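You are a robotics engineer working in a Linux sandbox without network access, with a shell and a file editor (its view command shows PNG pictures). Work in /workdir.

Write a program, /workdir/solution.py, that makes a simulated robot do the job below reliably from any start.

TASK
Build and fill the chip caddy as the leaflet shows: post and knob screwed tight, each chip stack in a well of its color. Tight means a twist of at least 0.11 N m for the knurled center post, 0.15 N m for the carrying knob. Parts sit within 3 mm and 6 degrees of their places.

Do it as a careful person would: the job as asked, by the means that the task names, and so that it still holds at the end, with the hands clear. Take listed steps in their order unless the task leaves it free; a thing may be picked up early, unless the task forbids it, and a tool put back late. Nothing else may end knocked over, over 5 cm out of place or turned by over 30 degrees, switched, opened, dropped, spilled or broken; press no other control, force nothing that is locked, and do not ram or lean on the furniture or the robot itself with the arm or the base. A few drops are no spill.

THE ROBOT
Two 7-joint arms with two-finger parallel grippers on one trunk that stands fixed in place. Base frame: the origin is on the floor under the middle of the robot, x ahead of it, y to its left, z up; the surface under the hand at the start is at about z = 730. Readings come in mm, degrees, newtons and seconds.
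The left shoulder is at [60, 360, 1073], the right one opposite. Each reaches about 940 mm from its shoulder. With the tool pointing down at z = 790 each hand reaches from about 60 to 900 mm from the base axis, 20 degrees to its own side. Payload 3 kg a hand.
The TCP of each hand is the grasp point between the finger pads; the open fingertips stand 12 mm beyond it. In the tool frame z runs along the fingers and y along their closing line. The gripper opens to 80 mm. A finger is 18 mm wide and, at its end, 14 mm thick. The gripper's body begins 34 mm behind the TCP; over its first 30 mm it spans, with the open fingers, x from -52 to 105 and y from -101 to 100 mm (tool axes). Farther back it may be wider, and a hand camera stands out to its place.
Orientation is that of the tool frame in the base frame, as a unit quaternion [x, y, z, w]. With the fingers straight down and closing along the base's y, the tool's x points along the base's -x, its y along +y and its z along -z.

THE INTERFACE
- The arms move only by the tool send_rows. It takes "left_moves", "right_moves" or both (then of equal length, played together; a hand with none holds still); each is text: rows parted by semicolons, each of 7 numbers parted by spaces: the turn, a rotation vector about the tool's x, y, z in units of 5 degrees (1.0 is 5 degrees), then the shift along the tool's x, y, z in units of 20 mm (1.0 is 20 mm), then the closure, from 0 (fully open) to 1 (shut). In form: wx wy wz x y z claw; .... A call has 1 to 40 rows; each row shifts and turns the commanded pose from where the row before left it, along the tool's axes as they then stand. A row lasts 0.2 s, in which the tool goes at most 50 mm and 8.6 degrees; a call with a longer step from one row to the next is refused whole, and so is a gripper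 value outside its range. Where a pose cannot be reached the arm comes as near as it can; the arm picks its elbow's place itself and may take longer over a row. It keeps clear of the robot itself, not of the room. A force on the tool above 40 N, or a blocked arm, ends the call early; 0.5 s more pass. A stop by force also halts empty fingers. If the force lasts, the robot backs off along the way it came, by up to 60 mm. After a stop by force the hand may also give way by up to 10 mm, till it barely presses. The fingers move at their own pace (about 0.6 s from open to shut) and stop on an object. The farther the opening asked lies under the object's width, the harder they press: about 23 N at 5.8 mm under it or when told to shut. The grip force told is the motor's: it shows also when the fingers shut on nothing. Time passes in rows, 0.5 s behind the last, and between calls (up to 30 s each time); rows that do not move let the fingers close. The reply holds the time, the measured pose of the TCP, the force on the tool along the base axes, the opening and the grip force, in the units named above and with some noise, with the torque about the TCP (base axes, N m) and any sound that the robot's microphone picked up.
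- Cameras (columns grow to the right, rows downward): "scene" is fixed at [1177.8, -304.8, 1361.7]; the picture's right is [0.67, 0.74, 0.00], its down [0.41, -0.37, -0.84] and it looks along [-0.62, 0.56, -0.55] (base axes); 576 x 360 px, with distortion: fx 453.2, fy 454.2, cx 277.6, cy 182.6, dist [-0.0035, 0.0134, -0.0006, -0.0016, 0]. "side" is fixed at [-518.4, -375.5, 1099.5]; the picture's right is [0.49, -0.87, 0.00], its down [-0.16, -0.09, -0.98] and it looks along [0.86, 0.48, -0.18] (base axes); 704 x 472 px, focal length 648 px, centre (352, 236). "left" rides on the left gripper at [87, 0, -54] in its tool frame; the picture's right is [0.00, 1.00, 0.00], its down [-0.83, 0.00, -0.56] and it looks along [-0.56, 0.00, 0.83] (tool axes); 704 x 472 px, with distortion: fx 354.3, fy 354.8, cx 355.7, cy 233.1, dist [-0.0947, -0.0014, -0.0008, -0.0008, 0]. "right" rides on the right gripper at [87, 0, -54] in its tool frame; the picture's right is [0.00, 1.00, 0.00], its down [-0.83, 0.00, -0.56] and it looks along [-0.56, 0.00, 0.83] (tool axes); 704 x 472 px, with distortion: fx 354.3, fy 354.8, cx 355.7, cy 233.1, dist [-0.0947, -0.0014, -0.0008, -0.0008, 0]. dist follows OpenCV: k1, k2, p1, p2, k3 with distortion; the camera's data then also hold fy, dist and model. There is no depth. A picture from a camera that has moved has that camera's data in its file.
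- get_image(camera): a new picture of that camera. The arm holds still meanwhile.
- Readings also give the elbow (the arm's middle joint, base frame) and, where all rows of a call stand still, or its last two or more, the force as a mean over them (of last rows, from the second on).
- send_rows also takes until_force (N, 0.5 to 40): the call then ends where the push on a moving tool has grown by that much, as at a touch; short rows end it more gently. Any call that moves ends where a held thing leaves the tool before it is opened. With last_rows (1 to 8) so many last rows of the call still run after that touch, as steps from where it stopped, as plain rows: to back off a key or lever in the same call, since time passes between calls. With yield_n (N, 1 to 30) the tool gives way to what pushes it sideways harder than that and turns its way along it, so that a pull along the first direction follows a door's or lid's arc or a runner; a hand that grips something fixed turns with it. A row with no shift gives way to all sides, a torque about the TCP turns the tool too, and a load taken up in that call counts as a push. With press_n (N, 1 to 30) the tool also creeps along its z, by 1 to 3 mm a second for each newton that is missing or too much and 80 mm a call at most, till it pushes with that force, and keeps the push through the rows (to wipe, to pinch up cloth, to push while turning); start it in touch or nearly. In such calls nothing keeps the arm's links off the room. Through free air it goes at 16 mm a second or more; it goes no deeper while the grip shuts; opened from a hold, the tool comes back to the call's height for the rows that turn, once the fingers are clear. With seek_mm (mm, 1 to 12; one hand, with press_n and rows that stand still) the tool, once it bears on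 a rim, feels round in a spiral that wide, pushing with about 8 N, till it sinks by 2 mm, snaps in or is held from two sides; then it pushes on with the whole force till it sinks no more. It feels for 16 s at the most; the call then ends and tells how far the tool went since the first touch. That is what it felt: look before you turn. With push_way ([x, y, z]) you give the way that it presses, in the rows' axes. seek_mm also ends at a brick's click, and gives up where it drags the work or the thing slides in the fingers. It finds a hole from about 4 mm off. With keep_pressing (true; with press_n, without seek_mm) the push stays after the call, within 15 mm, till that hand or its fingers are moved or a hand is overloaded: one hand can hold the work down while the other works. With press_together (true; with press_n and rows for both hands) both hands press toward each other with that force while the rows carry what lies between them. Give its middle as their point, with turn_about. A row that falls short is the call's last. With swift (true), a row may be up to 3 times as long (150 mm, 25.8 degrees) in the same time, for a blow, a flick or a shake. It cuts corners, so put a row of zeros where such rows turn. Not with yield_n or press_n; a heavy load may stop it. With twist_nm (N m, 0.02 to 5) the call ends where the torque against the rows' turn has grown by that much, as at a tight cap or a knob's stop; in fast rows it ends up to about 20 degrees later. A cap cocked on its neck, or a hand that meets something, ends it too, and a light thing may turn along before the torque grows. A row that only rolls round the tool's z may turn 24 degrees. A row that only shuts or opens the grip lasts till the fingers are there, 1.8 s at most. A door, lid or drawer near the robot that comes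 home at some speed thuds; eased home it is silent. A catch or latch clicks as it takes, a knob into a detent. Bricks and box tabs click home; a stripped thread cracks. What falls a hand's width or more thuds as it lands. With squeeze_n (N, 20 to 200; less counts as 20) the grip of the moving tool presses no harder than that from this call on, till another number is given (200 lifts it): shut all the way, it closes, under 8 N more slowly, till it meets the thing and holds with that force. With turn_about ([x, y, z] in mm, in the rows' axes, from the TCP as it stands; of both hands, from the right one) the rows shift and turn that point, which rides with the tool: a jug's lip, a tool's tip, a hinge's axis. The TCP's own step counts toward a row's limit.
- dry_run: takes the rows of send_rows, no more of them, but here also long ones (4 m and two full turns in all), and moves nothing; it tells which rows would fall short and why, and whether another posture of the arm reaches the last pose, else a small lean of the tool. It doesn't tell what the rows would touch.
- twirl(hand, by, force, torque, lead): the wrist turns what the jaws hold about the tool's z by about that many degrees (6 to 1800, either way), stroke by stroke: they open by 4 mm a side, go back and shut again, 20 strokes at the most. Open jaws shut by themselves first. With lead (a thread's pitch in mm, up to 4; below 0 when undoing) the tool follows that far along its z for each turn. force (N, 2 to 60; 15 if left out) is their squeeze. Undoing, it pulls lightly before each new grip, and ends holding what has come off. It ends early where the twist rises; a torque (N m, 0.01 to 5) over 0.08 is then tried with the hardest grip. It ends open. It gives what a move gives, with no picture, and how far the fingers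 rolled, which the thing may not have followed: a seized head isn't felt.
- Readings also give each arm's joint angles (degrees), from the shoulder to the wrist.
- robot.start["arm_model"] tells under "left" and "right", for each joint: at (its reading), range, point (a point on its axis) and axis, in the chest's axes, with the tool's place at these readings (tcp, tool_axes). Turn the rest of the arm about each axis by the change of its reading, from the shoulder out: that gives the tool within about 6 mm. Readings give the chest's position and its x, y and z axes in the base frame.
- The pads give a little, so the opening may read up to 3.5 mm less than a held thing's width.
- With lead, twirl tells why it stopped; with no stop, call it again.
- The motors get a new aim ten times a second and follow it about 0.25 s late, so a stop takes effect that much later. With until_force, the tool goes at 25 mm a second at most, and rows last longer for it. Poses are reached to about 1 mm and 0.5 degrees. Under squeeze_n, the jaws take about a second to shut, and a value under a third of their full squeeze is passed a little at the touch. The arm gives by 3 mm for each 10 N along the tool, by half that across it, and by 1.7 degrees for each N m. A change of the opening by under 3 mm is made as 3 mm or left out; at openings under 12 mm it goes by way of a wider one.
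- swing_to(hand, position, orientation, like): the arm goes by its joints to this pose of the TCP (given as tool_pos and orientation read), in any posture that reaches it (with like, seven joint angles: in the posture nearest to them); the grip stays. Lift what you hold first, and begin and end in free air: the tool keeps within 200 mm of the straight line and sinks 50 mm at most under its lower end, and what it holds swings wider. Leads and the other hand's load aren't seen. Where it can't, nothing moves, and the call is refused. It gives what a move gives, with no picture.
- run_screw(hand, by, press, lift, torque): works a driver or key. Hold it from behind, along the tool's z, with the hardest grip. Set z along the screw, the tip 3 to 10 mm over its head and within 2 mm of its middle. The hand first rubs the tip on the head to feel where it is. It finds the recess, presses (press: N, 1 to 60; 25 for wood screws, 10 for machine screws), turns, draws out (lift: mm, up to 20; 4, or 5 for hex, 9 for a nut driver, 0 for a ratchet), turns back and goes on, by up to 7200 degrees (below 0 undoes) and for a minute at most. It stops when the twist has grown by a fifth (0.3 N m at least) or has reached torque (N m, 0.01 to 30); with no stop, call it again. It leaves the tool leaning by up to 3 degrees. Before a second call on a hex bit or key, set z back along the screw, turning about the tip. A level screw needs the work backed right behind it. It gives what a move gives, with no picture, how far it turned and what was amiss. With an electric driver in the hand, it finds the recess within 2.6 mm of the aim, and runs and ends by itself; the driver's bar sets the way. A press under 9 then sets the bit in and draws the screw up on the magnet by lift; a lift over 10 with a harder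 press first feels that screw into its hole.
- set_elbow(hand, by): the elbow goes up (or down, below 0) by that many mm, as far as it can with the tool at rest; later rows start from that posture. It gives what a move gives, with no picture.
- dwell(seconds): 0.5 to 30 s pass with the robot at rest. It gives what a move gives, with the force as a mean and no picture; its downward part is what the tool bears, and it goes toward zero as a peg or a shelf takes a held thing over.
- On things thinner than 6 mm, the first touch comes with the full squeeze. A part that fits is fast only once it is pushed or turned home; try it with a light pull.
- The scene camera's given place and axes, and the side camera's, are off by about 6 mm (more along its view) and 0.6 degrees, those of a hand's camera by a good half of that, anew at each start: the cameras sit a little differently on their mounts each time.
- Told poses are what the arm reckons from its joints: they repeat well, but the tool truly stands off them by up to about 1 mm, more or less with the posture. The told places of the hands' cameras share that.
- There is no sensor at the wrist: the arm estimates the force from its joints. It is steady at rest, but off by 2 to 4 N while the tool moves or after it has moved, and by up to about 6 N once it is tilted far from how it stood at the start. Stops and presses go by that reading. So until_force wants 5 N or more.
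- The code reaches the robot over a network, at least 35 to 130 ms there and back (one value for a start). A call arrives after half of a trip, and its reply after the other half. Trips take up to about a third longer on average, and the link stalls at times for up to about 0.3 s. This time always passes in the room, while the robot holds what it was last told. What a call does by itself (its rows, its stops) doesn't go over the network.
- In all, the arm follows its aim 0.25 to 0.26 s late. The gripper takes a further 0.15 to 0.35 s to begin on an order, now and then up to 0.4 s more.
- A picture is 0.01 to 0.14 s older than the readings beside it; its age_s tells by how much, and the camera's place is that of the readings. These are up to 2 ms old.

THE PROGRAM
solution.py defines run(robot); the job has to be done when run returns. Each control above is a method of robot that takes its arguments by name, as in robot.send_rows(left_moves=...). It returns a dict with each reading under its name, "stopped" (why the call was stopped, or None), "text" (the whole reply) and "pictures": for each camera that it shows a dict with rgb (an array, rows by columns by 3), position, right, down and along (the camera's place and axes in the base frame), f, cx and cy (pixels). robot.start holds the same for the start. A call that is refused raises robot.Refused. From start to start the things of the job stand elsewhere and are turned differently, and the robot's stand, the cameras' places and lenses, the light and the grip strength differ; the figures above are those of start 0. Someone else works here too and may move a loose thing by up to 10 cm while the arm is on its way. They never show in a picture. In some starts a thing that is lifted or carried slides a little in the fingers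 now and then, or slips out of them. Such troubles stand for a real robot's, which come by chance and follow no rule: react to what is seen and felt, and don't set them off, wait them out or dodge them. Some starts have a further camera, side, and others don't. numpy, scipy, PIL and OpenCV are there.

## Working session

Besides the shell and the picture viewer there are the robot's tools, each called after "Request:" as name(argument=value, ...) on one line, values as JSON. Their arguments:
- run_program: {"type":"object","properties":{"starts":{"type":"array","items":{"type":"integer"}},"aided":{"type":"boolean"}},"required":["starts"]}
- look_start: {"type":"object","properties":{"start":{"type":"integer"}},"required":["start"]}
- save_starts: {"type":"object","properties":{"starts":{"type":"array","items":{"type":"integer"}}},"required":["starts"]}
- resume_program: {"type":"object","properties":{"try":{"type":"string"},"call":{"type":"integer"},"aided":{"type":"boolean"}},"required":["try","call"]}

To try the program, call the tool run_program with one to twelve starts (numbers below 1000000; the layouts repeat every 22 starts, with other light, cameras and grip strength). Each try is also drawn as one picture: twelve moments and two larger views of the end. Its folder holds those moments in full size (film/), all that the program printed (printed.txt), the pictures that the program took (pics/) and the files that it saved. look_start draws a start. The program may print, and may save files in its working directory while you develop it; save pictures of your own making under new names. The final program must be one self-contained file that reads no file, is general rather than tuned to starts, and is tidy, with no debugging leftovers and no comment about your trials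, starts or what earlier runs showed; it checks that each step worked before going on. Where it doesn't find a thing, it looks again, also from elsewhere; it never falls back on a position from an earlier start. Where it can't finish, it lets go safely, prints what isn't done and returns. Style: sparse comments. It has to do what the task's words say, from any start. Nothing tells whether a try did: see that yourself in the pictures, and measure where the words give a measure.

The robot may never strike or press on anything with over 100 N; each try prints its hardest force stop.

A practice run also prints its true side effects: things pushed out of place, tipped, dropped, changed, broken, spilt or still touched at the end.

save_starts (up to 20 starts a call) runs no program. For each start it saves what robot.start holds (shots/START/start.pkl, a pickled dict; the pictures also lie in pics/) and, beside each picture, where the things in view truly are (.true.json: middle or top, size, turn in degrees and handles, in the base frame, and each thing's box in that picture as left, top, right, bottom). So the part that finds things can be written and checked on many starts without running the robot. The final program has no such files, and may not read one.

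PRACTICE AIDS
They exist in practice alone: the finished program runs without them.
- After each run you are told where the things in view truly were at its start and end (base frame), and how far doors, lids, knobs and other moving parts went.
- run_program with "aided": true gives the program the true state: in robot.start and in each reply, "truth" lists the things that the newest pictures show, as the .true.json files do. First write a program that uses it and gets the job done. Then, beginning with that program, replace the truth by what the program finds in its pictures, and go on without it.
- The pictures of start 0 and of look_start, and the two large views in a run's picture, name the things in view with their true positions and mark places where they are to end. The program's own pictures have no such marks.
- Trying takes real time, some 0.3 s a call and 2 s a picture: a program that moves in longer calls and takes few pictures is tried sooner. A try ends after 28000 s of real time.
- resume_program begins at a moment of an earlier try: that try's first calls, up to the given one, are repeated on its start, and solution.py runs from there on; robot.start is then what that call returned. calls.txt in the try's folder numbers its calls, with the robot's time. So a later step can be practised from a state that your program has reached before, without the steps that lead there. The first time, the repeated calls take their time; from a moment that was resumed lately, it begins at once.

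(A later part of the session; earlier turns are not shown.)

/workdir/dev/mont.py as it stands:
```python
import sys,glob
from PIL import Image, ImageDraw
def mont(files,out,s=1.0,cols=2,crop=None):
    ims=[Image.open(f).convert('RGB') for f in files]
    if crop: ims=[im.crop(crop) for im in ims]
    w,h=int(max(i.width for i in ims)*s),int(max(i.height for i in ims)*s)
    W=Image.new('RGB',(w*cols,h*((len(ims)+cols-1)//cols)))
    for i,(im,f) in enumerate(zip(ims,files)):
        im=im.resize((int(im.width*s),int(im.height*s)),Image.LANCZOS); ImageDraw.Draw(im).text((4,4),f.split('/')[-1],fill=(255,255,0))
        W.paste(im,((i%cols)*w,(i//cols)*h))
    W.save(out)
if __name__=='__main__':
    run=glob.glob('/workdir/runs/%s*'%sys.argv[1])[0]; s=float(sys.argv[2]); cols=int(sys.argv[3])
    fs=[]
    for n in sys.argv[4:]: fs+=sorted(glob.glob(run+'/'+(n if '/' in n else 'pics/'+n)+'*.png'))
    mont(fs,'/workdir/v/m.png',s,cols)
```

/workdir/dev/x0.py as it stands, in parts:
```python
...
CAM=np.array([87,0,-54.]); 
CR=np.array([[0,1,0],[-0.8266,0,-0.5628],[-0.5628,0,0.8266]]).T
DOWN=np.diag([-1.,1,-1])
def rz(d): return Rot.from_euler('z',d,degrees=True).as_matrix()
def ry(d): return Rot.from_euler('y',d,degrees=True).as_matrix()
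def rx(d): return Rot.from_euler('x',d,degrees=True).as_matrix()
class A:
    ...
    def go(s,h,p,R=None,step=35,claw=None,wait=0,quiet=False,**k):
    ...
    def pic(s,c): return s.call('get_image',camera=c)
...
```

View /workdir/v/m.png

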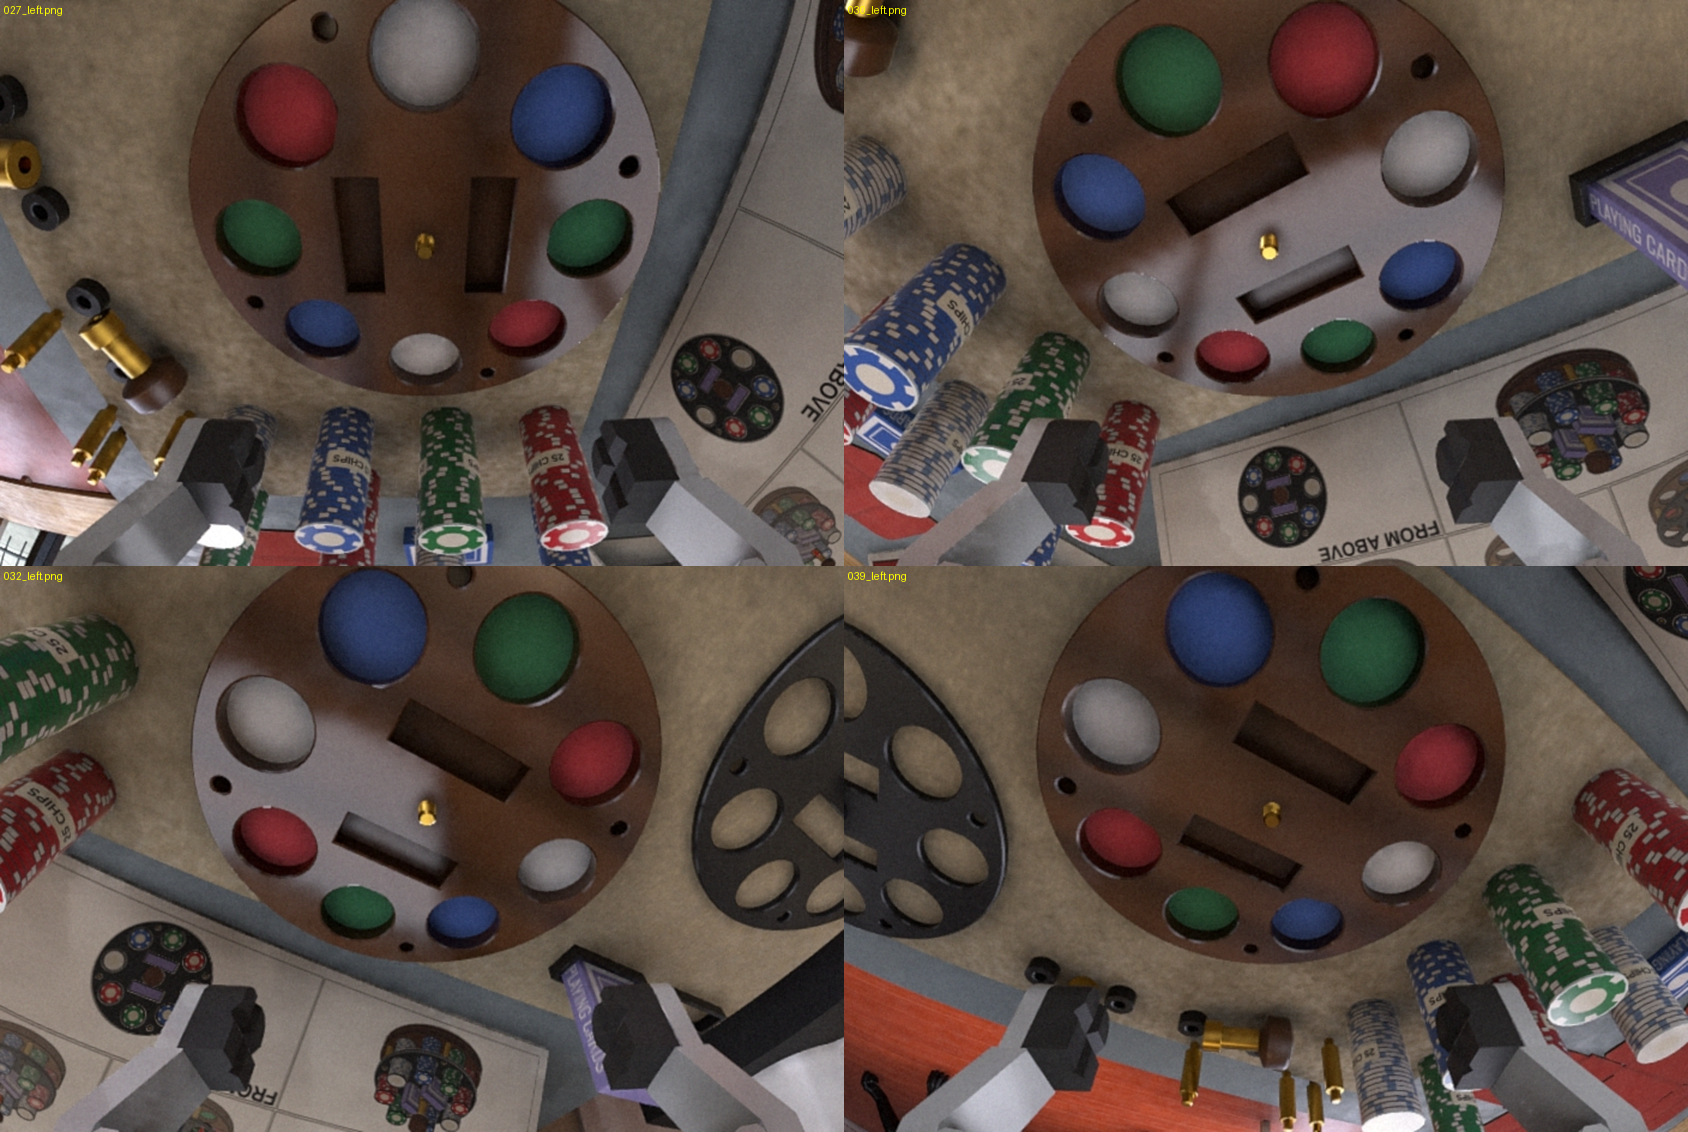

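```bash
cd /workdir; cat > dev/meas.py <<'E'
import numpy as np, cv2, json, glob
from scipy.spatial.transform import Rotation as Rot
from scipy.optimize import least_squares
np.set_printoptions(suppress=True,precision=2,linewidth=160)
class V:
    def __init__(s,f):
        s.name=f; j=json.load(open(f.replace('.png','.json'))); s.rgb=cv2.imread(f)[:,:,::-1].copy()
        s.p0=np.array(j['position']); s.R0=Rot.from_matrix(np.array([j['right'],j['down'],j['along']]).T).as_matrix()
        s.j=j; s.fix(np.zeros(6)); s.img=cv2.GaussianBlur(np.sqrt(s.rgb.astype(np.float32))*16,(0,0),0.6); s.fs=1;s.dc=np.zeros(2)
    def fix(s,c): s.p=s.p0+s.R0@c[:3]; s.R=s.R0@Rot.from_rotvec(np.radians(c[3:6])).as_matrix()
    def proj(s,P):
        q=(P-s.p)@s.R; x=q[...,0]/q[...,2]; y=q[...,1]/q[...,2]; k1,k2,p1,p2,k3=s.j.get('dist',[0]*5); r=x*x+y*y; d=1+r*(k1+r*(k2+r*k3))
        return np.stack([s.fs*s.j['f']*(x*d+2*p1*x*y+p2*(r+2*x*x))+s.j['cx'],s.fs*s.j.get('fy',s.j['f'])*(y*d+p1*(r+2*y*y)+2*p2*x*y)+s.j['cy']],-1)
    def ray(s,uv):
        K=np.array([[s.j['f'],0,s.j['cx']],[0,s.j.get('fy',s.j['f']),s.j['cy']],[0,0,1]])
        xy=cv2.undistortPointsIter(np.array(uv,float).reshape(-1,1,2),K,np.array(s.j.get('dist',[0]*5),float),None,None,(3,30,1e-9)).reshape(-1,2)
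        d=np.c_[xy,np.ones(len(xy))]@s.R.T; return d/np.linalg.norm(d,axis=1,keepdims=True)
    def atz(s,uv,z):
        d=s.ray(uv); return s.p+d*((z-s.p[2])/d[:,2])[:,None]
    def edges(s,P,T,rng):
        uv=s.proj(P); t=s.proj(P+T*0.1)-uv; n=np.stack([-t[:,1],t[:,0]],1); n/=np.linalg.norm(n,axis=1,keepdims=True)
        o=np.arange(-rng-1,rng+1.01,0.5); g=uv[:,None]+n[:,None]*o[None,:,None]
        pr=cv2.remap(s.img,g[...,0].astype(np.float32),g[...,1].astype(np.float32),cv2.INTER_LINEAR)
        d=np.linalg.norm(pr[:,2:]-pr[:,:-2],axis=2); oo=o[1:-1]
        k=np.clip(np.argmax(d*np.exp(-0.5*(oo/rng)**2),1),1,len(oo)-2); i=np.arange(len(k))
        a,b,c=d[i,k-1],d[i,k],d[i,k+1]; off=oo[k]+0.5*np.clip(0.5*(a-c)/(a-2*b+c-1e-6),-1,1)
        ok=(b>6)&(uv[:,0]>rng+2)&(uv[:,0]<s.rgb.shape[1]-rng-3)&(uv[:,1]>rng+2)&(uv[:,1]<s.rgb.shape[0]-rng-3)
        return uv+n*off[:,None],n,ok
    def ortho(s,c,ex,ey,w,h,res):
        X,Y=np.meshgrid(np.arange(-w,w,res),np.arange(-h,h,res)); uv=s.proj(c+X[...,None]*ex+Y[...,None]*ey).astype(np.float32)
        return cv2.remap(s.rgb,uv[...,0],uv[...,1],cv2.INTER_CUBIC)
def circ(c,r,n=40):
    a=np.arange(n)*2*np.pi/n; u=np.c_[np.cos(a),np.sin(a),0*a]; return c+r*u,np.c_[-u[:,1],u[:,0],0*a],u
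def draw(v,Ps,s=2):
    im=cv2.resize(v.rgb,None,fx=s,fy=s,interpolation=cv2.INTER_CUBIC)
    for u in (v.proj(Ps)+0.5)*s-0.5:
        if np.all(np.abs(u)<5000): cv2.circle(im,(int(round(u[0])),int(round(u[1]))),1,(255,255,0),-1)
    return im
def save(im,n='m'): cv2.imwrite('/workdir/v/%s.png'%n,np.ascontiguousarray(im[:,:,::-1]))
E
cat > dev/m1.py <<'E'
from meas import *
vs=[V(f'/workdir/runs/004_start0/pics/{n}_left.png') for n in ['027','030','032','034','037','039','041','044','056']]+[V(f'/workdir/runs/003_start0/pics/{n}_left.png') for n in ['014','016']]
print(vs[0].atz([[424/1.2,47/1.2],[287/1.2,113/1.2],[562/1.2,115/1.2],[424/1.2,357/1.2],[323/1.2,27/1.2],[629/1.2,166/1.2],[255/1.2,302/1.2],[487/1.2,372/1.2],[332/1.2,178/1.2],[384/1.2,292/1.2],[472/1.2,178/1.2],[503/1.2,292/1.2]],760)-[588,255,760])
names='cx cy cz yaw R wr wR depth hr hR ha sx sy0 sy1 rb'.split()
x0=np.array([588,255,760,0,108,21,79,9,4.6,95,22.5,31,20,40,20.5]+[0]*6+[1.0])
def model(x,v):
    d=dict(zip(names,x)); c=x[:3]; out=[]
    Rz=Rot.from_euler('z',d['yaw'],degrees=True).as_matrix()
    P,T,u=circ(c,d['R'],120); out.append((P,T,np.ones(len(P),bool)))
    for k in range(8):
        w=c+Rz@np.array([np.cos(k*np.pi/4),np.sin(k*np.pi/4),0])*d['wR']
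        P,T,u=circ(w,d['wr']); out.append((P,T,np.ones(len(P),bool)))
        P,T,u=circ(w-[0,0,d['depth']],d['rb']); top=P+(v.p-P)*(d['depth']/(v.p[2]-P[:,2]))[:,None]
        out.append((P,T,np.linalg.norm(top-w,axis=1)<d['wr']-2))
    for k in range(4):
        a=np.radians(d['ha']+90*k); w=c+Rz@np.array([np.cos(a),np.sin(a),0])*d['hR']
        P,T,u=circ(w,d['hr'],20); out.append((P,T,np.ones(len(P),bool)))
    for s in (-1,1):
        for y in (d['sy0'],d['sy1']):
            t=np.linspace(-25,25,12); out.append((c+np.c_[t,0*t+s*y,0*t]@Rz.T,np.tile(Rz[:,0],(12,1)),np.ones(12,bool)))
        for xx in (-d['sx'],d['sx']):
            t=np.linspace(24,36,5); out.append((c+np.c_[0*t+xx,s*t,0*t]@Rz.T,np.tile(Rz[:,1],(5,1)),np.ones(5,bool)))
    return [np.concatenate(z) for z in zip(*out)]
x=x0.copy()
for it,rng in enumerate([10,8,6,4,3,3,2,2,2]):
    obs=[]
    for v in vs:
        v.fix(x[15:21]); P,T,m=model(x,v); e,n,ok=v.edges(P,T,rng); obs.append((e,n,ok&m))
    def res(x):
        r=[]
        for v,(e,n,ok) in zip(vs,obs):
            v.fix(x[15:21]); v.fs=x[21]; P,T,m=model(x,v); r.append(((v.proj(P)-e)*n).sum(1)[ok])
        return np.concatenate(r+[(x[:15]-x0[:15])*(3 if it<3 else 0.01)*np.r_[0,0,0,0,np.ones(11)],[(x[21]-1)*(1e4)]])
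    s=least_squares(res,x,loss='soft_l1',f_scale=0.5,max_nfev=8); x=s.x
    print(np.median(np.abs(s.fun)),{n:round(float(a),2) for n,a in zip(names,x)},x[15:],x[21])
r=s.fun;i=0
for v,(e,n,ok) in zip(vs,obs): print(v.name[-12:],np.median(np.abs(r[i:i+ok.sum()])).round(2),end='; '); i+=ok.sum()
P,T,m=model(x,vs[2]); save(draw(vs[2],P[m]))
E
cd dev; time python3 m1.py
```

```text
[[-81.72  -1.06   0.  ]
 [-57.89 -57.08   0.  ]
 [-57.02  55.25   0.  ]
 [ 78.45  -1.84   0.  ]
 [-89.17 -38.57   0.  ]
 [-36.03  88.88   0.  ]
 [ 38.64 -91.91   0.  ]
 [ 91.09  35.84   0.  ]
 [-29.71 -41.74   0.  ]
 [ 31.94 -22.3    0.  ]
 [-29.52  19.7    0.  ]
 [ 32.    39.34   0.  ]]
0.6749645704197849 {'cx': 587.93, 'cy': 253.97, 'cz': 760.95, 'yaw': 0.03, 'R': 108.81, 'wr': 20.42, 'wR': 78.67, 'depth': 8.84, 'hr': 3.71, 'hR': 95.73, 'ha': 22.5, 'sx': 30.69, 'sy0': 20.08, 'sy1': 39.85, 'rb': 21.07} [-0.57 -0.23  1.06  0.14  0.25 -0.06  1.  ] 1.0037839238156467
0.42682550682338427 {'cx': 587.93, 'cy': 253.9, 'cz': 761.53, 'yaw': 0.14, 'R': 107.95, 'wr': 20.35, 'wR': 78.01, 'depth': 8.66, 'hr': 4.04, 'hR': 95.04, 'ha': 22.5, 'sx': 30.35, 'sy0': 19.88, 'sy1': 39.51, 'rb': 20.7} [-0.92 -0.05  3.22  0.18  0.34 -0.15  1.  ] 0.9996811498948497
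0.3873579323909079 {'cx': 587.94, 'cy': 253.88, 'cz': 761.34, 'yaw': 0.14, 'R': 107.83, 'wr': 20.4, 'wR': 78.0, 'depth': 8.74, 'hr': 4.04, 'hR': 94.92, 'ha': 22.48, 'sx': 30.31, 'sy0': 19.86, 'sy1': 39.45, 'rb': 20.6} [-0.88 -0.22  3.53  0.17  0.33 -0.13  1.  ] 1.0000040292601184
0.36884123676370373 {'cx': 587.94, 'cy': 253.85, 'cz': 761.01, 'yaw': 0.13, 'R': 107.81, 'wr': 20.43, 'wR': 77.95, 'depth': 8.56, 'hr': 4.04, 'hR': 94.9, 'ha': 22.49, 'sx': 30.31, 'sy0': 19.84, 'sy1': 39.45, 'rb': 20.43} [-0.89 -0.51  3.84  0.15  0.33 -0.12  1.  ] 0.9999981477121173
0.35627336926302633 {'cx': 587.94, 'cy': 253.84, 'cz': 760.93, 'yaw': 0.14, 'R': 107.79, 'wr': 20.44, 'wR': 77.93, 'depth': 8.48, 'hr': 4.04, 'hR': 94.89, 'ha': 22.49, 'sx': 30.3, 'sy0': 19.84, 'sy1': 39.44, 'rb': 20.36} [-0.88 -0.58  3.94  0.15  0.33 -0.13  1.  ] 0.9999976880079385
0.35692378535056246 {'cx': 587.95, 'cy': 253.84, 'cz': 760.94, 'yaw': 0.13, 'R': 107.79, 'wr': 20.44, 'wR': 77.91, 'depth': 8.45, 'hr': 4.04, 'hR': 94.88, 'ha': 22.49, 'sx': 30.3, 'sy0': 19.84, 'sy1': 39.44, 'rb': 20.34} [-0.88 -0.58  3.94  0.15  0.33 -0.13  1.  ] 0.9999979053826074
0.3408206046373704 {'cx': 587.95, 'cy': 253.84, 'cz': 760.84, 'yaw': 0.16, 'R': 107.84, 'wr': 20.43, 'wR': 77.93, 'depth': 8.42, 'hr': 4.03, 'hR': 94.92, 'ha': 22.48, 'sx': 30.29, 'sy0': 19.85, 'sy1': 39.43, 'rb': 20.32} [-0.92 -0.61  3.94  0.15  0.34 -0.15  1.  ] 1.000000148741482
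0.34180712540666325 {'cx': 587.95, 'cy': 253.84, 'cz': 760.87, 'yaw': 0.16, 'R': 107.85, 'wr': 20.43, 'wR': 77.94, 'depth': 8.42, 'hr': 4.03, 'hR': 94.93, 'ha': 22.48, 'sx': 30.31, 'sy0': 19.85, 'sy1': 39.43, 'rb': 20.33} [-0.92 -0.6   3.91  0.15  0.34 -0.15  1.  ] 0.9999993173458891
0.3441012193062545 {'cx': 587.94, 'cy': 253.84, 'cz': 760.82, 'yaw': 0.16, 'R': 107.85, 'wr': 20.43, 'wR': 77.93, 'depth': 8.41, 'hr': 4.03, 'hR': 94.93, 'ha': 22.48, 'sx': 30.31, 'sy0': 19.86, 'sy1': 39.43, 'rb': 20.32} [-0.92 -0.62  3.94  0.15  0.34 -0.15  1.  ] 0.9999996827660961
027_left.png 0.46; 030_left.png 0.34; 032_left.png 0.4; 034_left.png 0.34; 037_left.png 0.31; 039_left.png 0.29; 041_left.png 0.32; 044_left.png 0.27; 056_left.png 0.39; 014_left.png 0.36; 016_left.png 0.34; 
real	0m9.643s
user	0m12.835s
sys	0m0.141s
```

View /workdir/v/m.png

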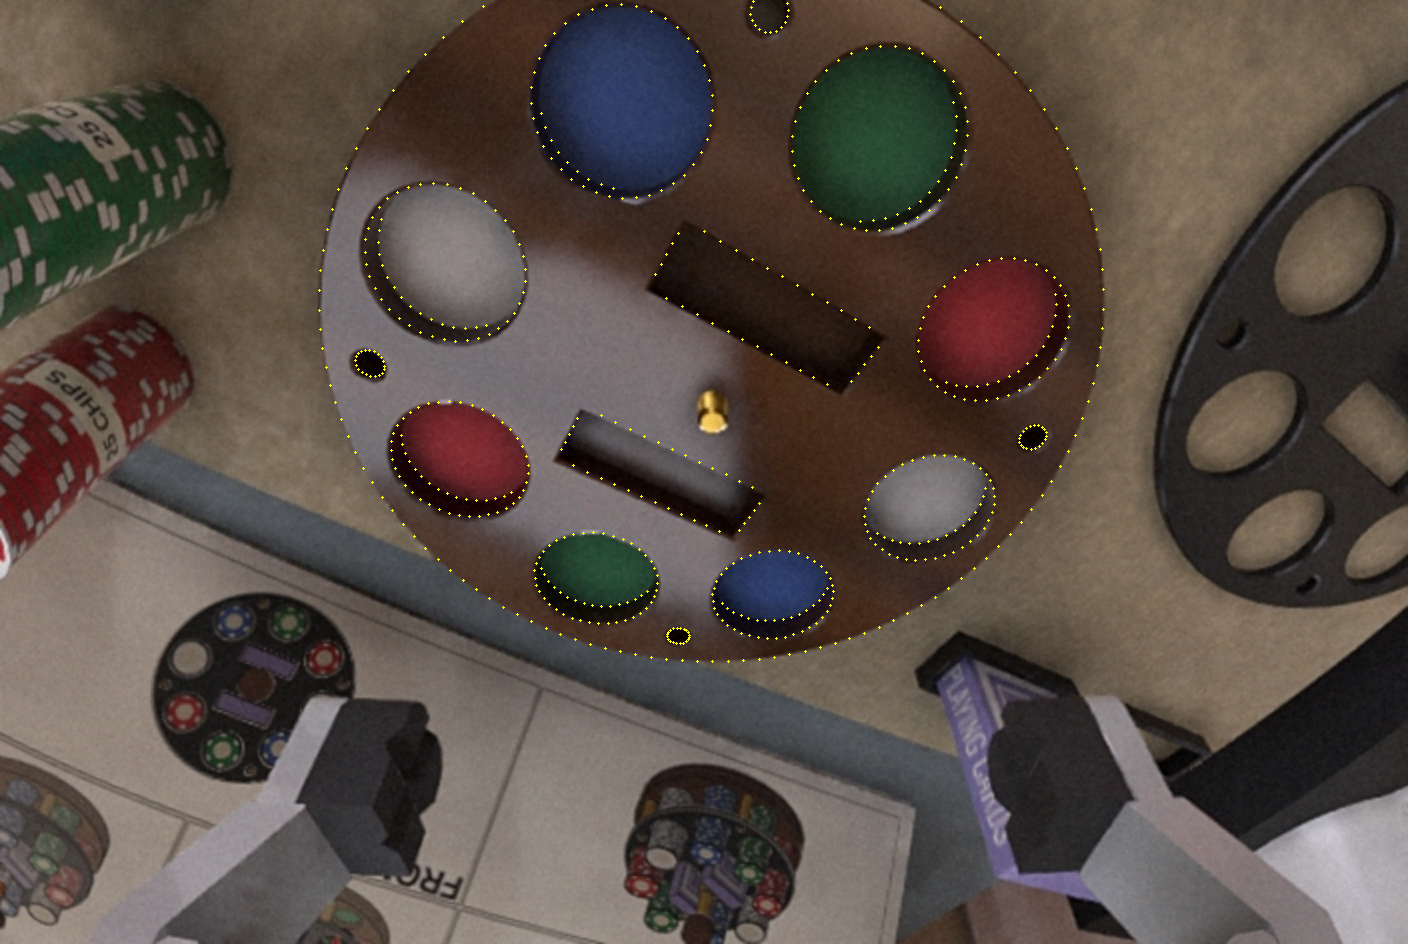

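```bash
cd /workdir; cat > solution.py <<'E'
import sys; sys.path.insert(0,'/workdir/dev')
from x0 import *
def run(robot):
    a=A(robot); h='left'
    a.go('right',[400,-330,1050],DOWN,quiet=True)
    B=np.array([588,255,760])
    def view(t,yaw,tilt,dist,roll=0,side=0):
        R=rz(yaw)@ry(tilt)@rx(side)@DOWN
        c=np.array(t)-dist*(R@CR[:,2])
        a.go(h,c-R@CAM,R,wait=1,quiet=True); a.pic(h); print(t,yaw,tilt,a.last['left_tool_pos'],a.last['left_joint angles'],a.last['stopped'])
    view(B,0,35,260); view(B,0,-15,260); view(B,0,15,260,side=25); view(B,0,15,260,side=-25)
    a.go(h,[480,150,950],DOWN,quiet=True)
    P=[370,127,750]
    view(P,0,10,200); view(P,60,10,200); view(P,-60,10,200); view(P,-120,10,200); view(P,-120,0,150)
    P=[540,25,750]
    view(P,-90,10,150); view(P,-40,10,150); view(P,20,10,150); view(P,20,30,170)
    P=[665,55,755]
    view(P,0,30,170); view(P,60,10,160); view(P,-50,10,160); view(P,-90,0,160)
    a.go(h,[680,40,900],DOWN,quiet=True)
    view([745,50,765],0,-10,170)
E
```

```text
(no output)
```

Request:
run_program(starts=[0])

```text
start 0: the program ran to its end; ended at 47 s after 39 calls; force stops 0; side effects: none; picture: runs/005_start0/film.png
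truly, at the start (base frame, mm): caddy base middle [588.0, 255.0, 755.0], turned 0.0 degrees; brass pillar middle [779.0, 6.0, 755.0], turned 14.0 degrees; brass pillar middle [650.0, 22.0, 764.0], turned 3.0 degrees; brass pillar middle [740.0, 20.0, 764.0], turned -178.0 degrees; brass pillar middle [743.0, 82.0, 764.0], turned 49.0 degrees; guide plate middle [370.0, 127.0, 751.0], turned 0.0 degrees; white chip stack middle [852.0, 267.0, 780.0], turned -54.0 degrees; red chip stack middle [751.0, 343.0, 780.0], turned 47.0 degrees; green chip stack middle [855.0, 96.0, 780.0], turned 84.0 degrees; blue chip stack middle [751.0, 199.0, 780.0], turned 141.0 degrees; white chip stack middle [751.0, 127.0, 780.0], turned -172.0 degrees; red chip stack middle [824.0, 199.0, 780.0], turned -125.0 degrees; green chip stack middle [751.0, 271.0, 780.0], turned -78.0 degrees; blue chip stack middle [857.0, 367.0, 780.0], turned -3.0 degrees; purple card deck middle [295.0, 358.0, 783.0], turned 157.0 degrees; purple card deck middle [411.0, 320.0, 783.0], turned 0.0 degrees
truly, at the end (base frame, mm): caddy base middle [588.0, 255.0, 755.0], turned 0.0 degrees; brass pillar middle [779.0, 6.0, 755.0], turned 14.0 degrees; brass pillar middle [650.0, 22.0, 764.0], turned 3.0 degrees; brass pillar middle [740.0, 20.0, 764.0], turned -178.0 degrees; brass pillar middle [743.0, 82.0, 764.0], turned 49.0 degrees; guide plate middle [370.0, 127.0, 751.0], turned 0.0 degrees; white chip stack middle [852.0, 267.0, 780.0], turned -54.0 degrees; red chip stack middle [751.0, 343.0, 780.0], turned 47.0 degrees; green chip stack middle [855.0, 96.0, 780.0], turned 84.0 degrees; blue chip stack middle [751.0, 199.0, 780.0], turned 141.0 degrees; white chip stack middle [751.0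, 127.0, 780.0], turned -172.0 degrees; red chip stack middle [824.0, 199.0, 780.0], turned -125.0 degrees; green chip stack middle [751.0, 271.0, 780.0], turned -78.0 degrees; blue chip stack middle [857.0, 367.0, 780.0], turned -3.0 degrees; purple card deck middle [295.0, 358.0, 783.0], turned 157.0 degrees; purple card deck middle [411.0, 320.0, 783.0], turned 0.0 degrees
[588 255 760] 0 35 [631.1, 254.4, 925.2] [5.6, 37.0, 3.9, 84.8, 2.9, 93.1, 8.8] None
[588 255 760] 0 -15 [489.3, 255.3, 900.4] [7.5, -2.5, 4.6, 157.4, -15.6, 10.6, 27.2] None
[588 255 760] 0 15 [568.3, 186.5, 916.5] [15.6, 22.6, 9.4, 109.9, -20.9, 73.1, 32.5] None
[588 255 760] 0 15 [568.9, 323.1, 916.6] [-11.9, 14.7, 9.0, 123.1, 25.1, 60.9, -15.7] None
[370, 127, 750] 0 10 [363.7, 127.4, 864.4] [10.5, -0.1, 25.7, 153.7, 10.7, 35.3, 26.8] None
[370, 127, 750] 60 10 [367.0, 121.9, 864.1] [11.3, -1.7, 26.5, 158.0, 27.2, 24.5, 72.8] None
[370, 127, 750] -60 10 [367.4, 131.7, 863.6] [11.9, 0.3, 25.5, 153.1, -6.9, 36.1, -16.9] None
[370, 127, 750] -120 10 [372.6, 132.4, 863.9] [12.3, -1.5, 24.9, 157.0, -20.9, 27.2, -63.7] None
[370, 127, 750] -120 0 [369.2, 125.2, 820.6] [9.8, 7.8, 24.6, 157.5, -12.8, 15.8, -73.2] None
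[540, 25, 750] -90 10 [538.7, 9.3, 818.3] [25.8, 32.8, 12.3, 111.8, -21.2, 43.9, -37.1] None
[540, 25, 750] -40 10 [551.9, 15.4, 819.0] [28.4, 34.6, 7.2, 107.2, -6.8, 48.6, -0.3] None
[540, 25, 750] 20 10 [554.1, 30.0, 818.9] [31.0, 32.2, 1.3, 112.0, 10.4, 42.6, 44.0] None
[540, 25, 750] 20 30 [573.5, 37.6, 828.5] [21.2, 40.4, 6.0, 95.5, 19.0, 66.8, 35.5] None
[665, 55, 755] 0 30 [692.8, 53.4, 833.3] [20.7, 76.1, 5.2, 28.5, 7.1, 103.1, 23.9] None
[665, 55, 755] 60 10 [669.8, 63.8, 833.2] [28.9, 40.6, -5.5, 95.4, 18.9, 46.3, 71.6] None
[665, 55, 755] -50 10 [672.3, 46.9, 831.9] [22.1, 46.8, 7.5, 82.8, -10.6, 60.6, -16.5] None
[665, 55, 755] -90 0 [664.4, 58.1, 833.8] [12.2, 40.8, 16.3, 97.1, -15.8, 44.2, -53.7] None
[745, 50, 765] 0 -10 [720.8, 49.7, 848.6] [27.6, 43.5, -2.2, 90.4, -5.1, 37.4, 29.8] None
```

```bash
cd /workdir; ls runs/005_start0/pics | grep png | tr '\n' ' '; python3 dev/mont.py 005 0.8 3 $(ls runs/005_start0/pics | grep png | tail -12 | cut -c1-3)
```

```text
000_left.png 000_right.png 000_scene.png 000_side.png 003_left.png 006_left.png 008_left.png 010_left.png 014_left.png 016_left.png 019_left.png 021_left.png 023_left.png 026_left.png 028_left.png 030_left.png 033_left.png 035_left.png 037_left.png 040_left.png 042_left.png 046_left.png 
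```

View /workdir/v/m.png

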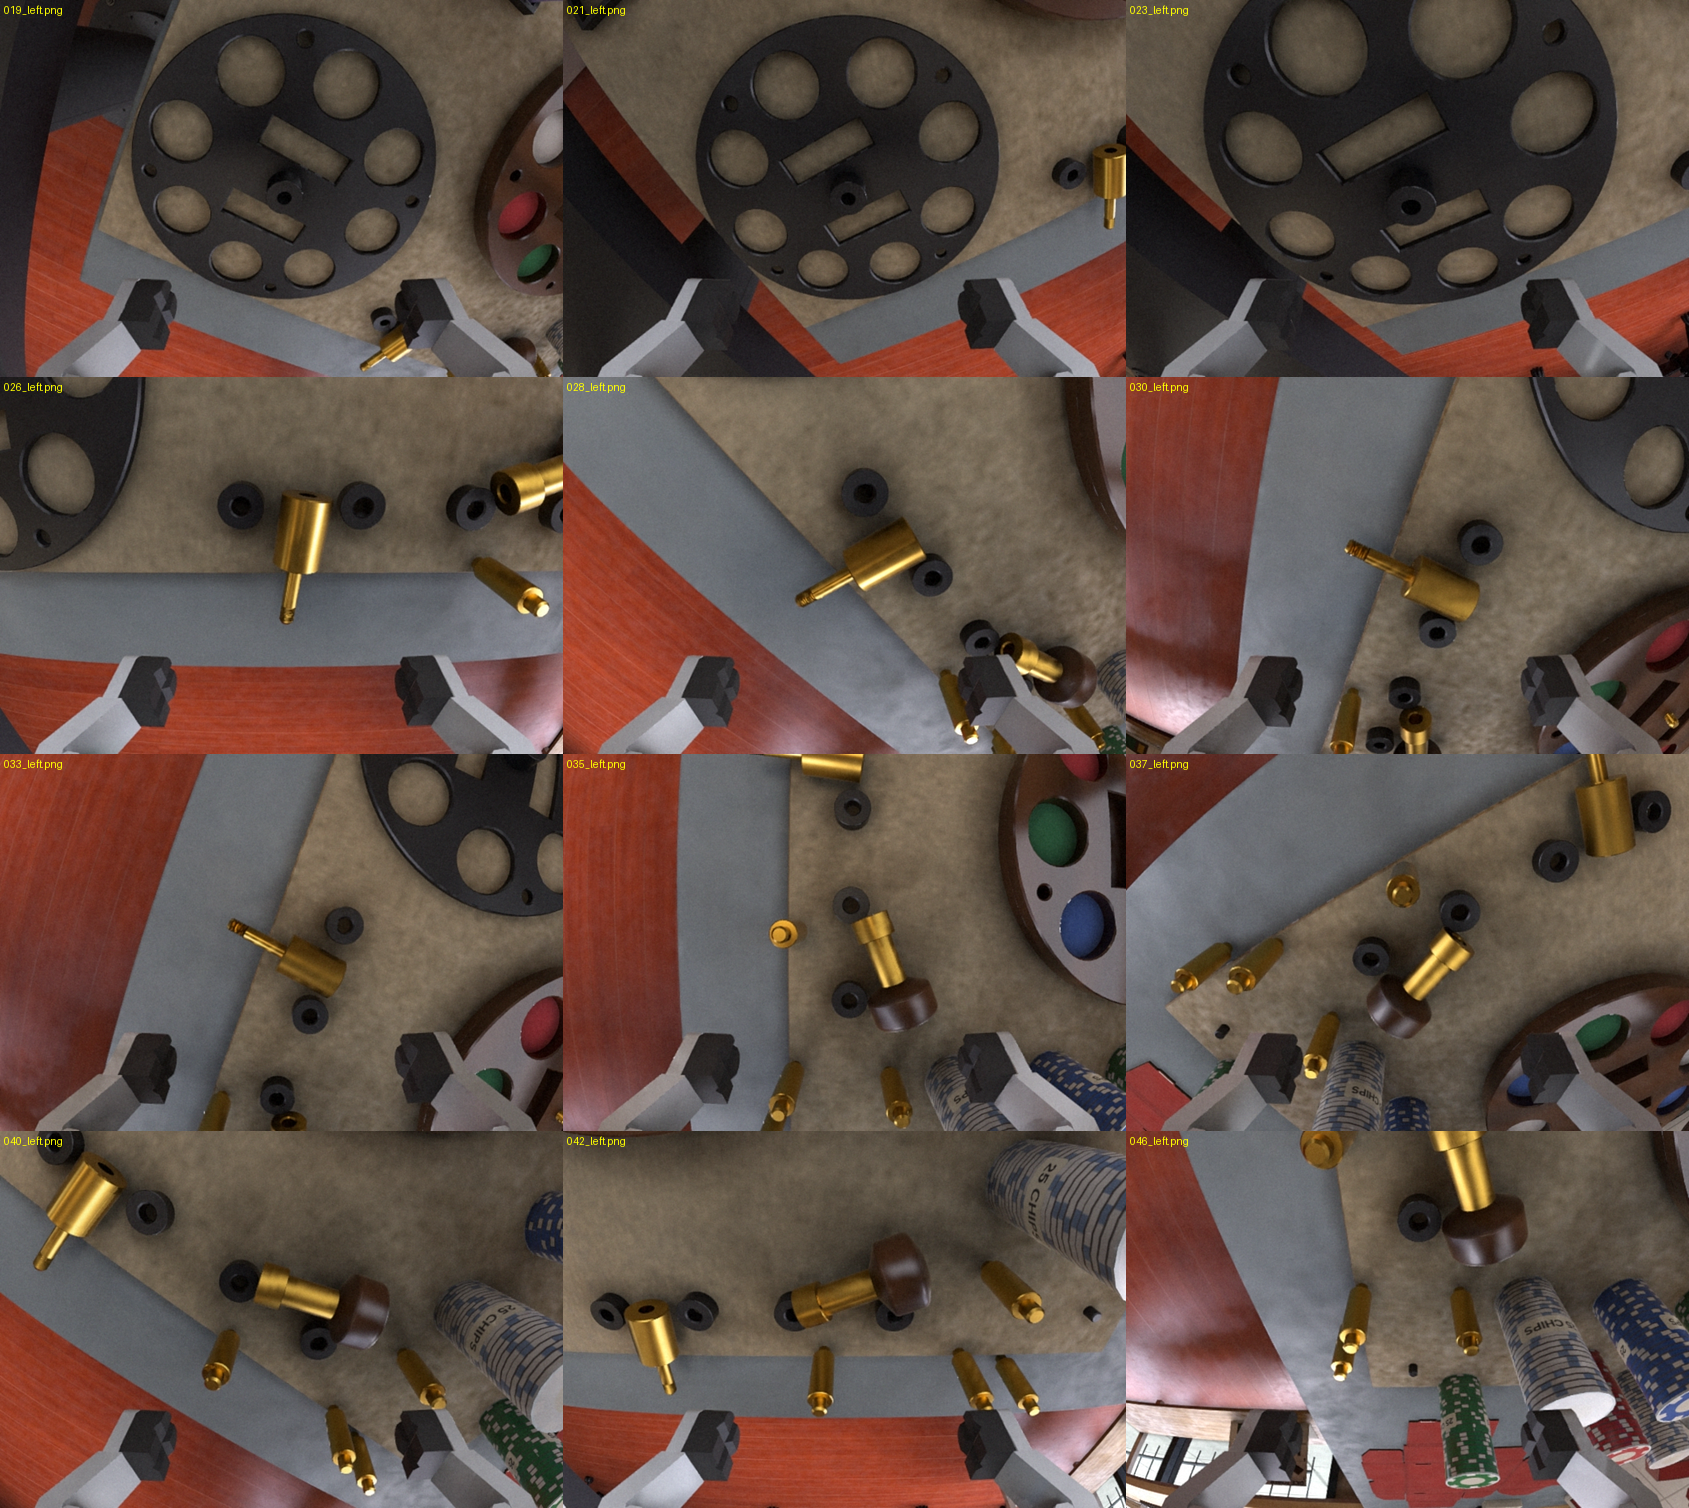

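```bash
cd /workdir/dev; sed -i "s#^print(vs\[0\].atz.*#vs+=[V(f'/workdir/runs/005_start0/pics/{n}_left.png') for n in ['003','006','008','010']]#; s#\[10,8,6,4,3,3,2,2,2\]#[10,6,4,3,2,2]#" m1.py; python3 m1.py | tail -2
cat > m2.py <<'E'
from meas import *
import sys
C=np.array(eval(sys.argv[1]))
def L(ns):
    vs=[V(f'/workdir/runs/005_start0/pics/{n}_left.png') for n in ns.split()]
    for v in vs: v.fix(C)
    return vs
def hits(o,d,cyl):
    out=np.zeros(len(d),bool)
    for h0,h1,r in cyl:
        a=d[:,0]**2+d[:,1]**2; b=o[0]*d[:,0]+o[1]*d[:,1]; c=o[0]**2+o[1]**2-r*r; q=b*b-a*c; s=np.sqrt(np.maximum(q,0))
        t0,t1=(-b-s)/a,(-b+s)/a; u0,u1=(h0-o[2])/d[:,2],(h1-o[2])/d[:,2]
        out|=(q>0)&(np.maximum(t0,np.minimum(u0,u1))<np.minimum(t1,np.maximum(u0,u1)))
    return out
def outline(p,R,cyl,eye):
    o=R.T@(eye-p); P=[];T=[]
    for h0,h1,r in cyl:
        phi=np.arctan2(o[1],o[0]); be=np.arccos(min(r/np.hypot(o[0],o[1]),1))
        for a in (phi-be,phi+be):
            h=h0+(h1-h0)*np.linspace(0.15,0.85,10); P.append(np.c_[0*h+r*np.cos(a),0*h+r*np.sin(a),h]); T.append(np.tile([0,0,1.],(10,1)))
        for h in (h0,h1):
            p_,t_,u=circ(np.array([0,0,h]),r,24); P.append(p_);T.append(t_)
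    P=np.concatenate(P);T=np.concatenate(T)
    d=P-o; n=np.cross(d,T); n/=np.linalg.norm(n,axis=1,keepdims=True)
    m=(hits(o,d+0.5*n,cyl)!=hits(o,d-0.5*n,cyl))&(hits(o,d+1.2*n,cyl)!=hits(o,d-1.2*n,cyl))
    return P@R.T+p,T@R.T,m
def frame(a):
    a=a/np.linalg.norm(a); u=np.cross(a,[0.3,0.9,0.1] if abs(a[2])>0.7 else [0,0,1]); u/=np.linalg.norm(u); return np.array([u,np.cross(a,u),a]).T
def fit(vs,p,a,dims,mk,name):
    R0=frame(np.array(a,float)); x0=np.r_[p,0,0,dims].astype(float); x=x0.copy()
    def pose(x): return x[:3],R0@Rot.from_rotvec(np.radians([x[3],x[4],0])).as_matrix(),mk(x[5:])
    for it,rng in enumerate([8,6,4,4,3,3,2,2]):
        obs=[]
        for v in vs:
            P,T,m=outline(*pose(x),v.p); e,n,ok=v.edges(P,T,rng); obs.append((e,n,ok&m))
        def res(x): return np.concatenate([((v.proj(outline(*pose(x),v.p)[0])-e)*n).sum(1)[ok] for v,(e,n,ok) in zip(vs,obs)]+[(x[5:]-x0[5:])*(3 if it<2 else .05)])
        s=least_squares(res,x,loss='cauchy',f_scale=1.0,max_nfev=6); x=s.x
    p,R,cyl=pose(x); print(name,np.median(np.abs(s.fun)).round(2),p,R[:,2],x[5:])
    ims=[]
    for v in vs[:4]:
        ex=R[:,2]; ey=np.cross(ex,v.p-p); ey/=np.linalg.norm(ey); im=v.ortho(p+ex*35,ex,ey,45,22,0.2)
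        for h0,h1,r in cyl:
            for hh in (h0,h1):
                for rr in (-r,r): cv2.circle(im,(int((hh+10)*5),int((rr+22)*5)),2,(0,255,255),-1)
        ims.append(im)
    return np.hstack(ims)
def tri(obs):
    A=np.zeros((3,3));b=np.zeros(3)
    for v,uv in obs:
        d=v.ray(np.array([uv])/0.8)[0]; M=np.eye(3)-np.outer(d,d); A+=M;b+=M@v.p
    return np.linalg.solve(A,b)
vs=L('026 028 030 033 040 037')
tip=tri([(vs[0],(287,622-377)),(vs[1],(797-563,602-377)),(vs[3],(231,925-754))]); bot=tri([(vs[0],(307,495-377)),(vs[4],(105,1168-1131))]); print(tip,bot)
o=[fit(vs,bot,tip-bot,[12,35,3.6,68],lambda d:[(0,d[1],d[0]),(d[1],d[3],d[2])],'post')]
vs=L('035 037 040 042 046')
bot=tri([(vs[0],(870-563,914-754)),(vs[1],(1457-1126,938-754)),(vs[2],(262,1283-1131))]); top=tri([(vs[0],(907-563,1025-754)),(vs[1],(1385-1126,1020-754)),(vs[2],(385,1318-1131))]); print(top,bot)
o.append(fit(vs,bot,top-bot,[10,14,7,42,17,62],lambda d:[(0,d[1],d[0]),(d[1],d[3],d[2]),(d[3],d[5],d[4])],'knob'))
o.append(fit(L('026 042 040 030 028'),[650,21,739],[0,0,1],[3.7,8,7,43,3.7,51],lambda d:[(0,d[1],d[0]),(d[1],d[3],d[2]),(d[3],d[5],d[4])],'pillar'))
o.append(fit(L('042 037 046 040 035'),[743,81,739],[0,0,1],[3.7,8,7,43,3.7,51],lambda d:[(0,d[1],d[0]),(d[1],d[3],d[2]),(d[3],d[5],d[4])],'pillar'))
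save(np.vstack(o))
v=L('026')[0]; print('rings',v.atz(np.array([[240,505-377],[363,505-377],[217,505-377],[264,505-377]])/0.8,748))
E
```

```text
0.36436360106632476 {'cx': 587.93, 'cy': 253.84, 'cz': 759.21, 'yaw': 0.1, 'R': 107.91, 'wr': 20.45, 'wR': 78.02, 'depth': 8.36, 'hr': 4.04, 'hR': 95.01, 'ha': 22.49, 'sx': 30.34, 'sy0': 19.87, 'sy1': 39.51, 'rb': 20.29} [-0.92 -1.66  5.1   0.11  0.33 -0.09  1.  ] 1.0000152622282514
027_left.png 0.45; 030_left.png 0.32; 032_left.png 0.4; 034_left.png 0.33; 037_left.png 0.31; 039_left.png 0.3; 041_left.png 0.33; 044_left.png 0.29; 056_left.png 0.37; 014_left.png 0.43; 016_left.png 0.32; 003_left.png 0.41; 006_left.png 0.38; 008_left.png 0.41; 010_left.png 0.47; 
```

```bash
cd /workdir/dev; python3 m2.py "[-0.92,-1.66,5.1,0.11,0.33,-0.09]"
```

```text
[539.39  -8.36 752.5 ] [548.8   59.53 750.3 ]
post 0.52 [548.7   59.7  751.11] [-0.14 -0.99 -0.  ] [11.29 34.13  3.58 68.05]
[704.34  90.01 755.61] [640.75  63.75 755.06]
knob 0.48 [640.49  63.59 757.03] [0.92 0.38 0.02] [10.65 12.74  6.37 45.66 18.52 60.86]
pillar 0.39 [649.6   20.93 739.75] [ 0. -0.  1.] [ 3.77  7.27  6.69 42.04  3.17 50.03]
pillar 0.41 [742.65  80.72 739.9 ] [-0.01  0.    1.  ] [ 3.97  6.92  6.69 41.64  3.79 48.98]
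rings [[517.6   54.44 748.  ]
 [575.79  54.67 748.  ]
 [506.71  54.51 748.  ]
 [528.91  54.41 748.  ]]
```

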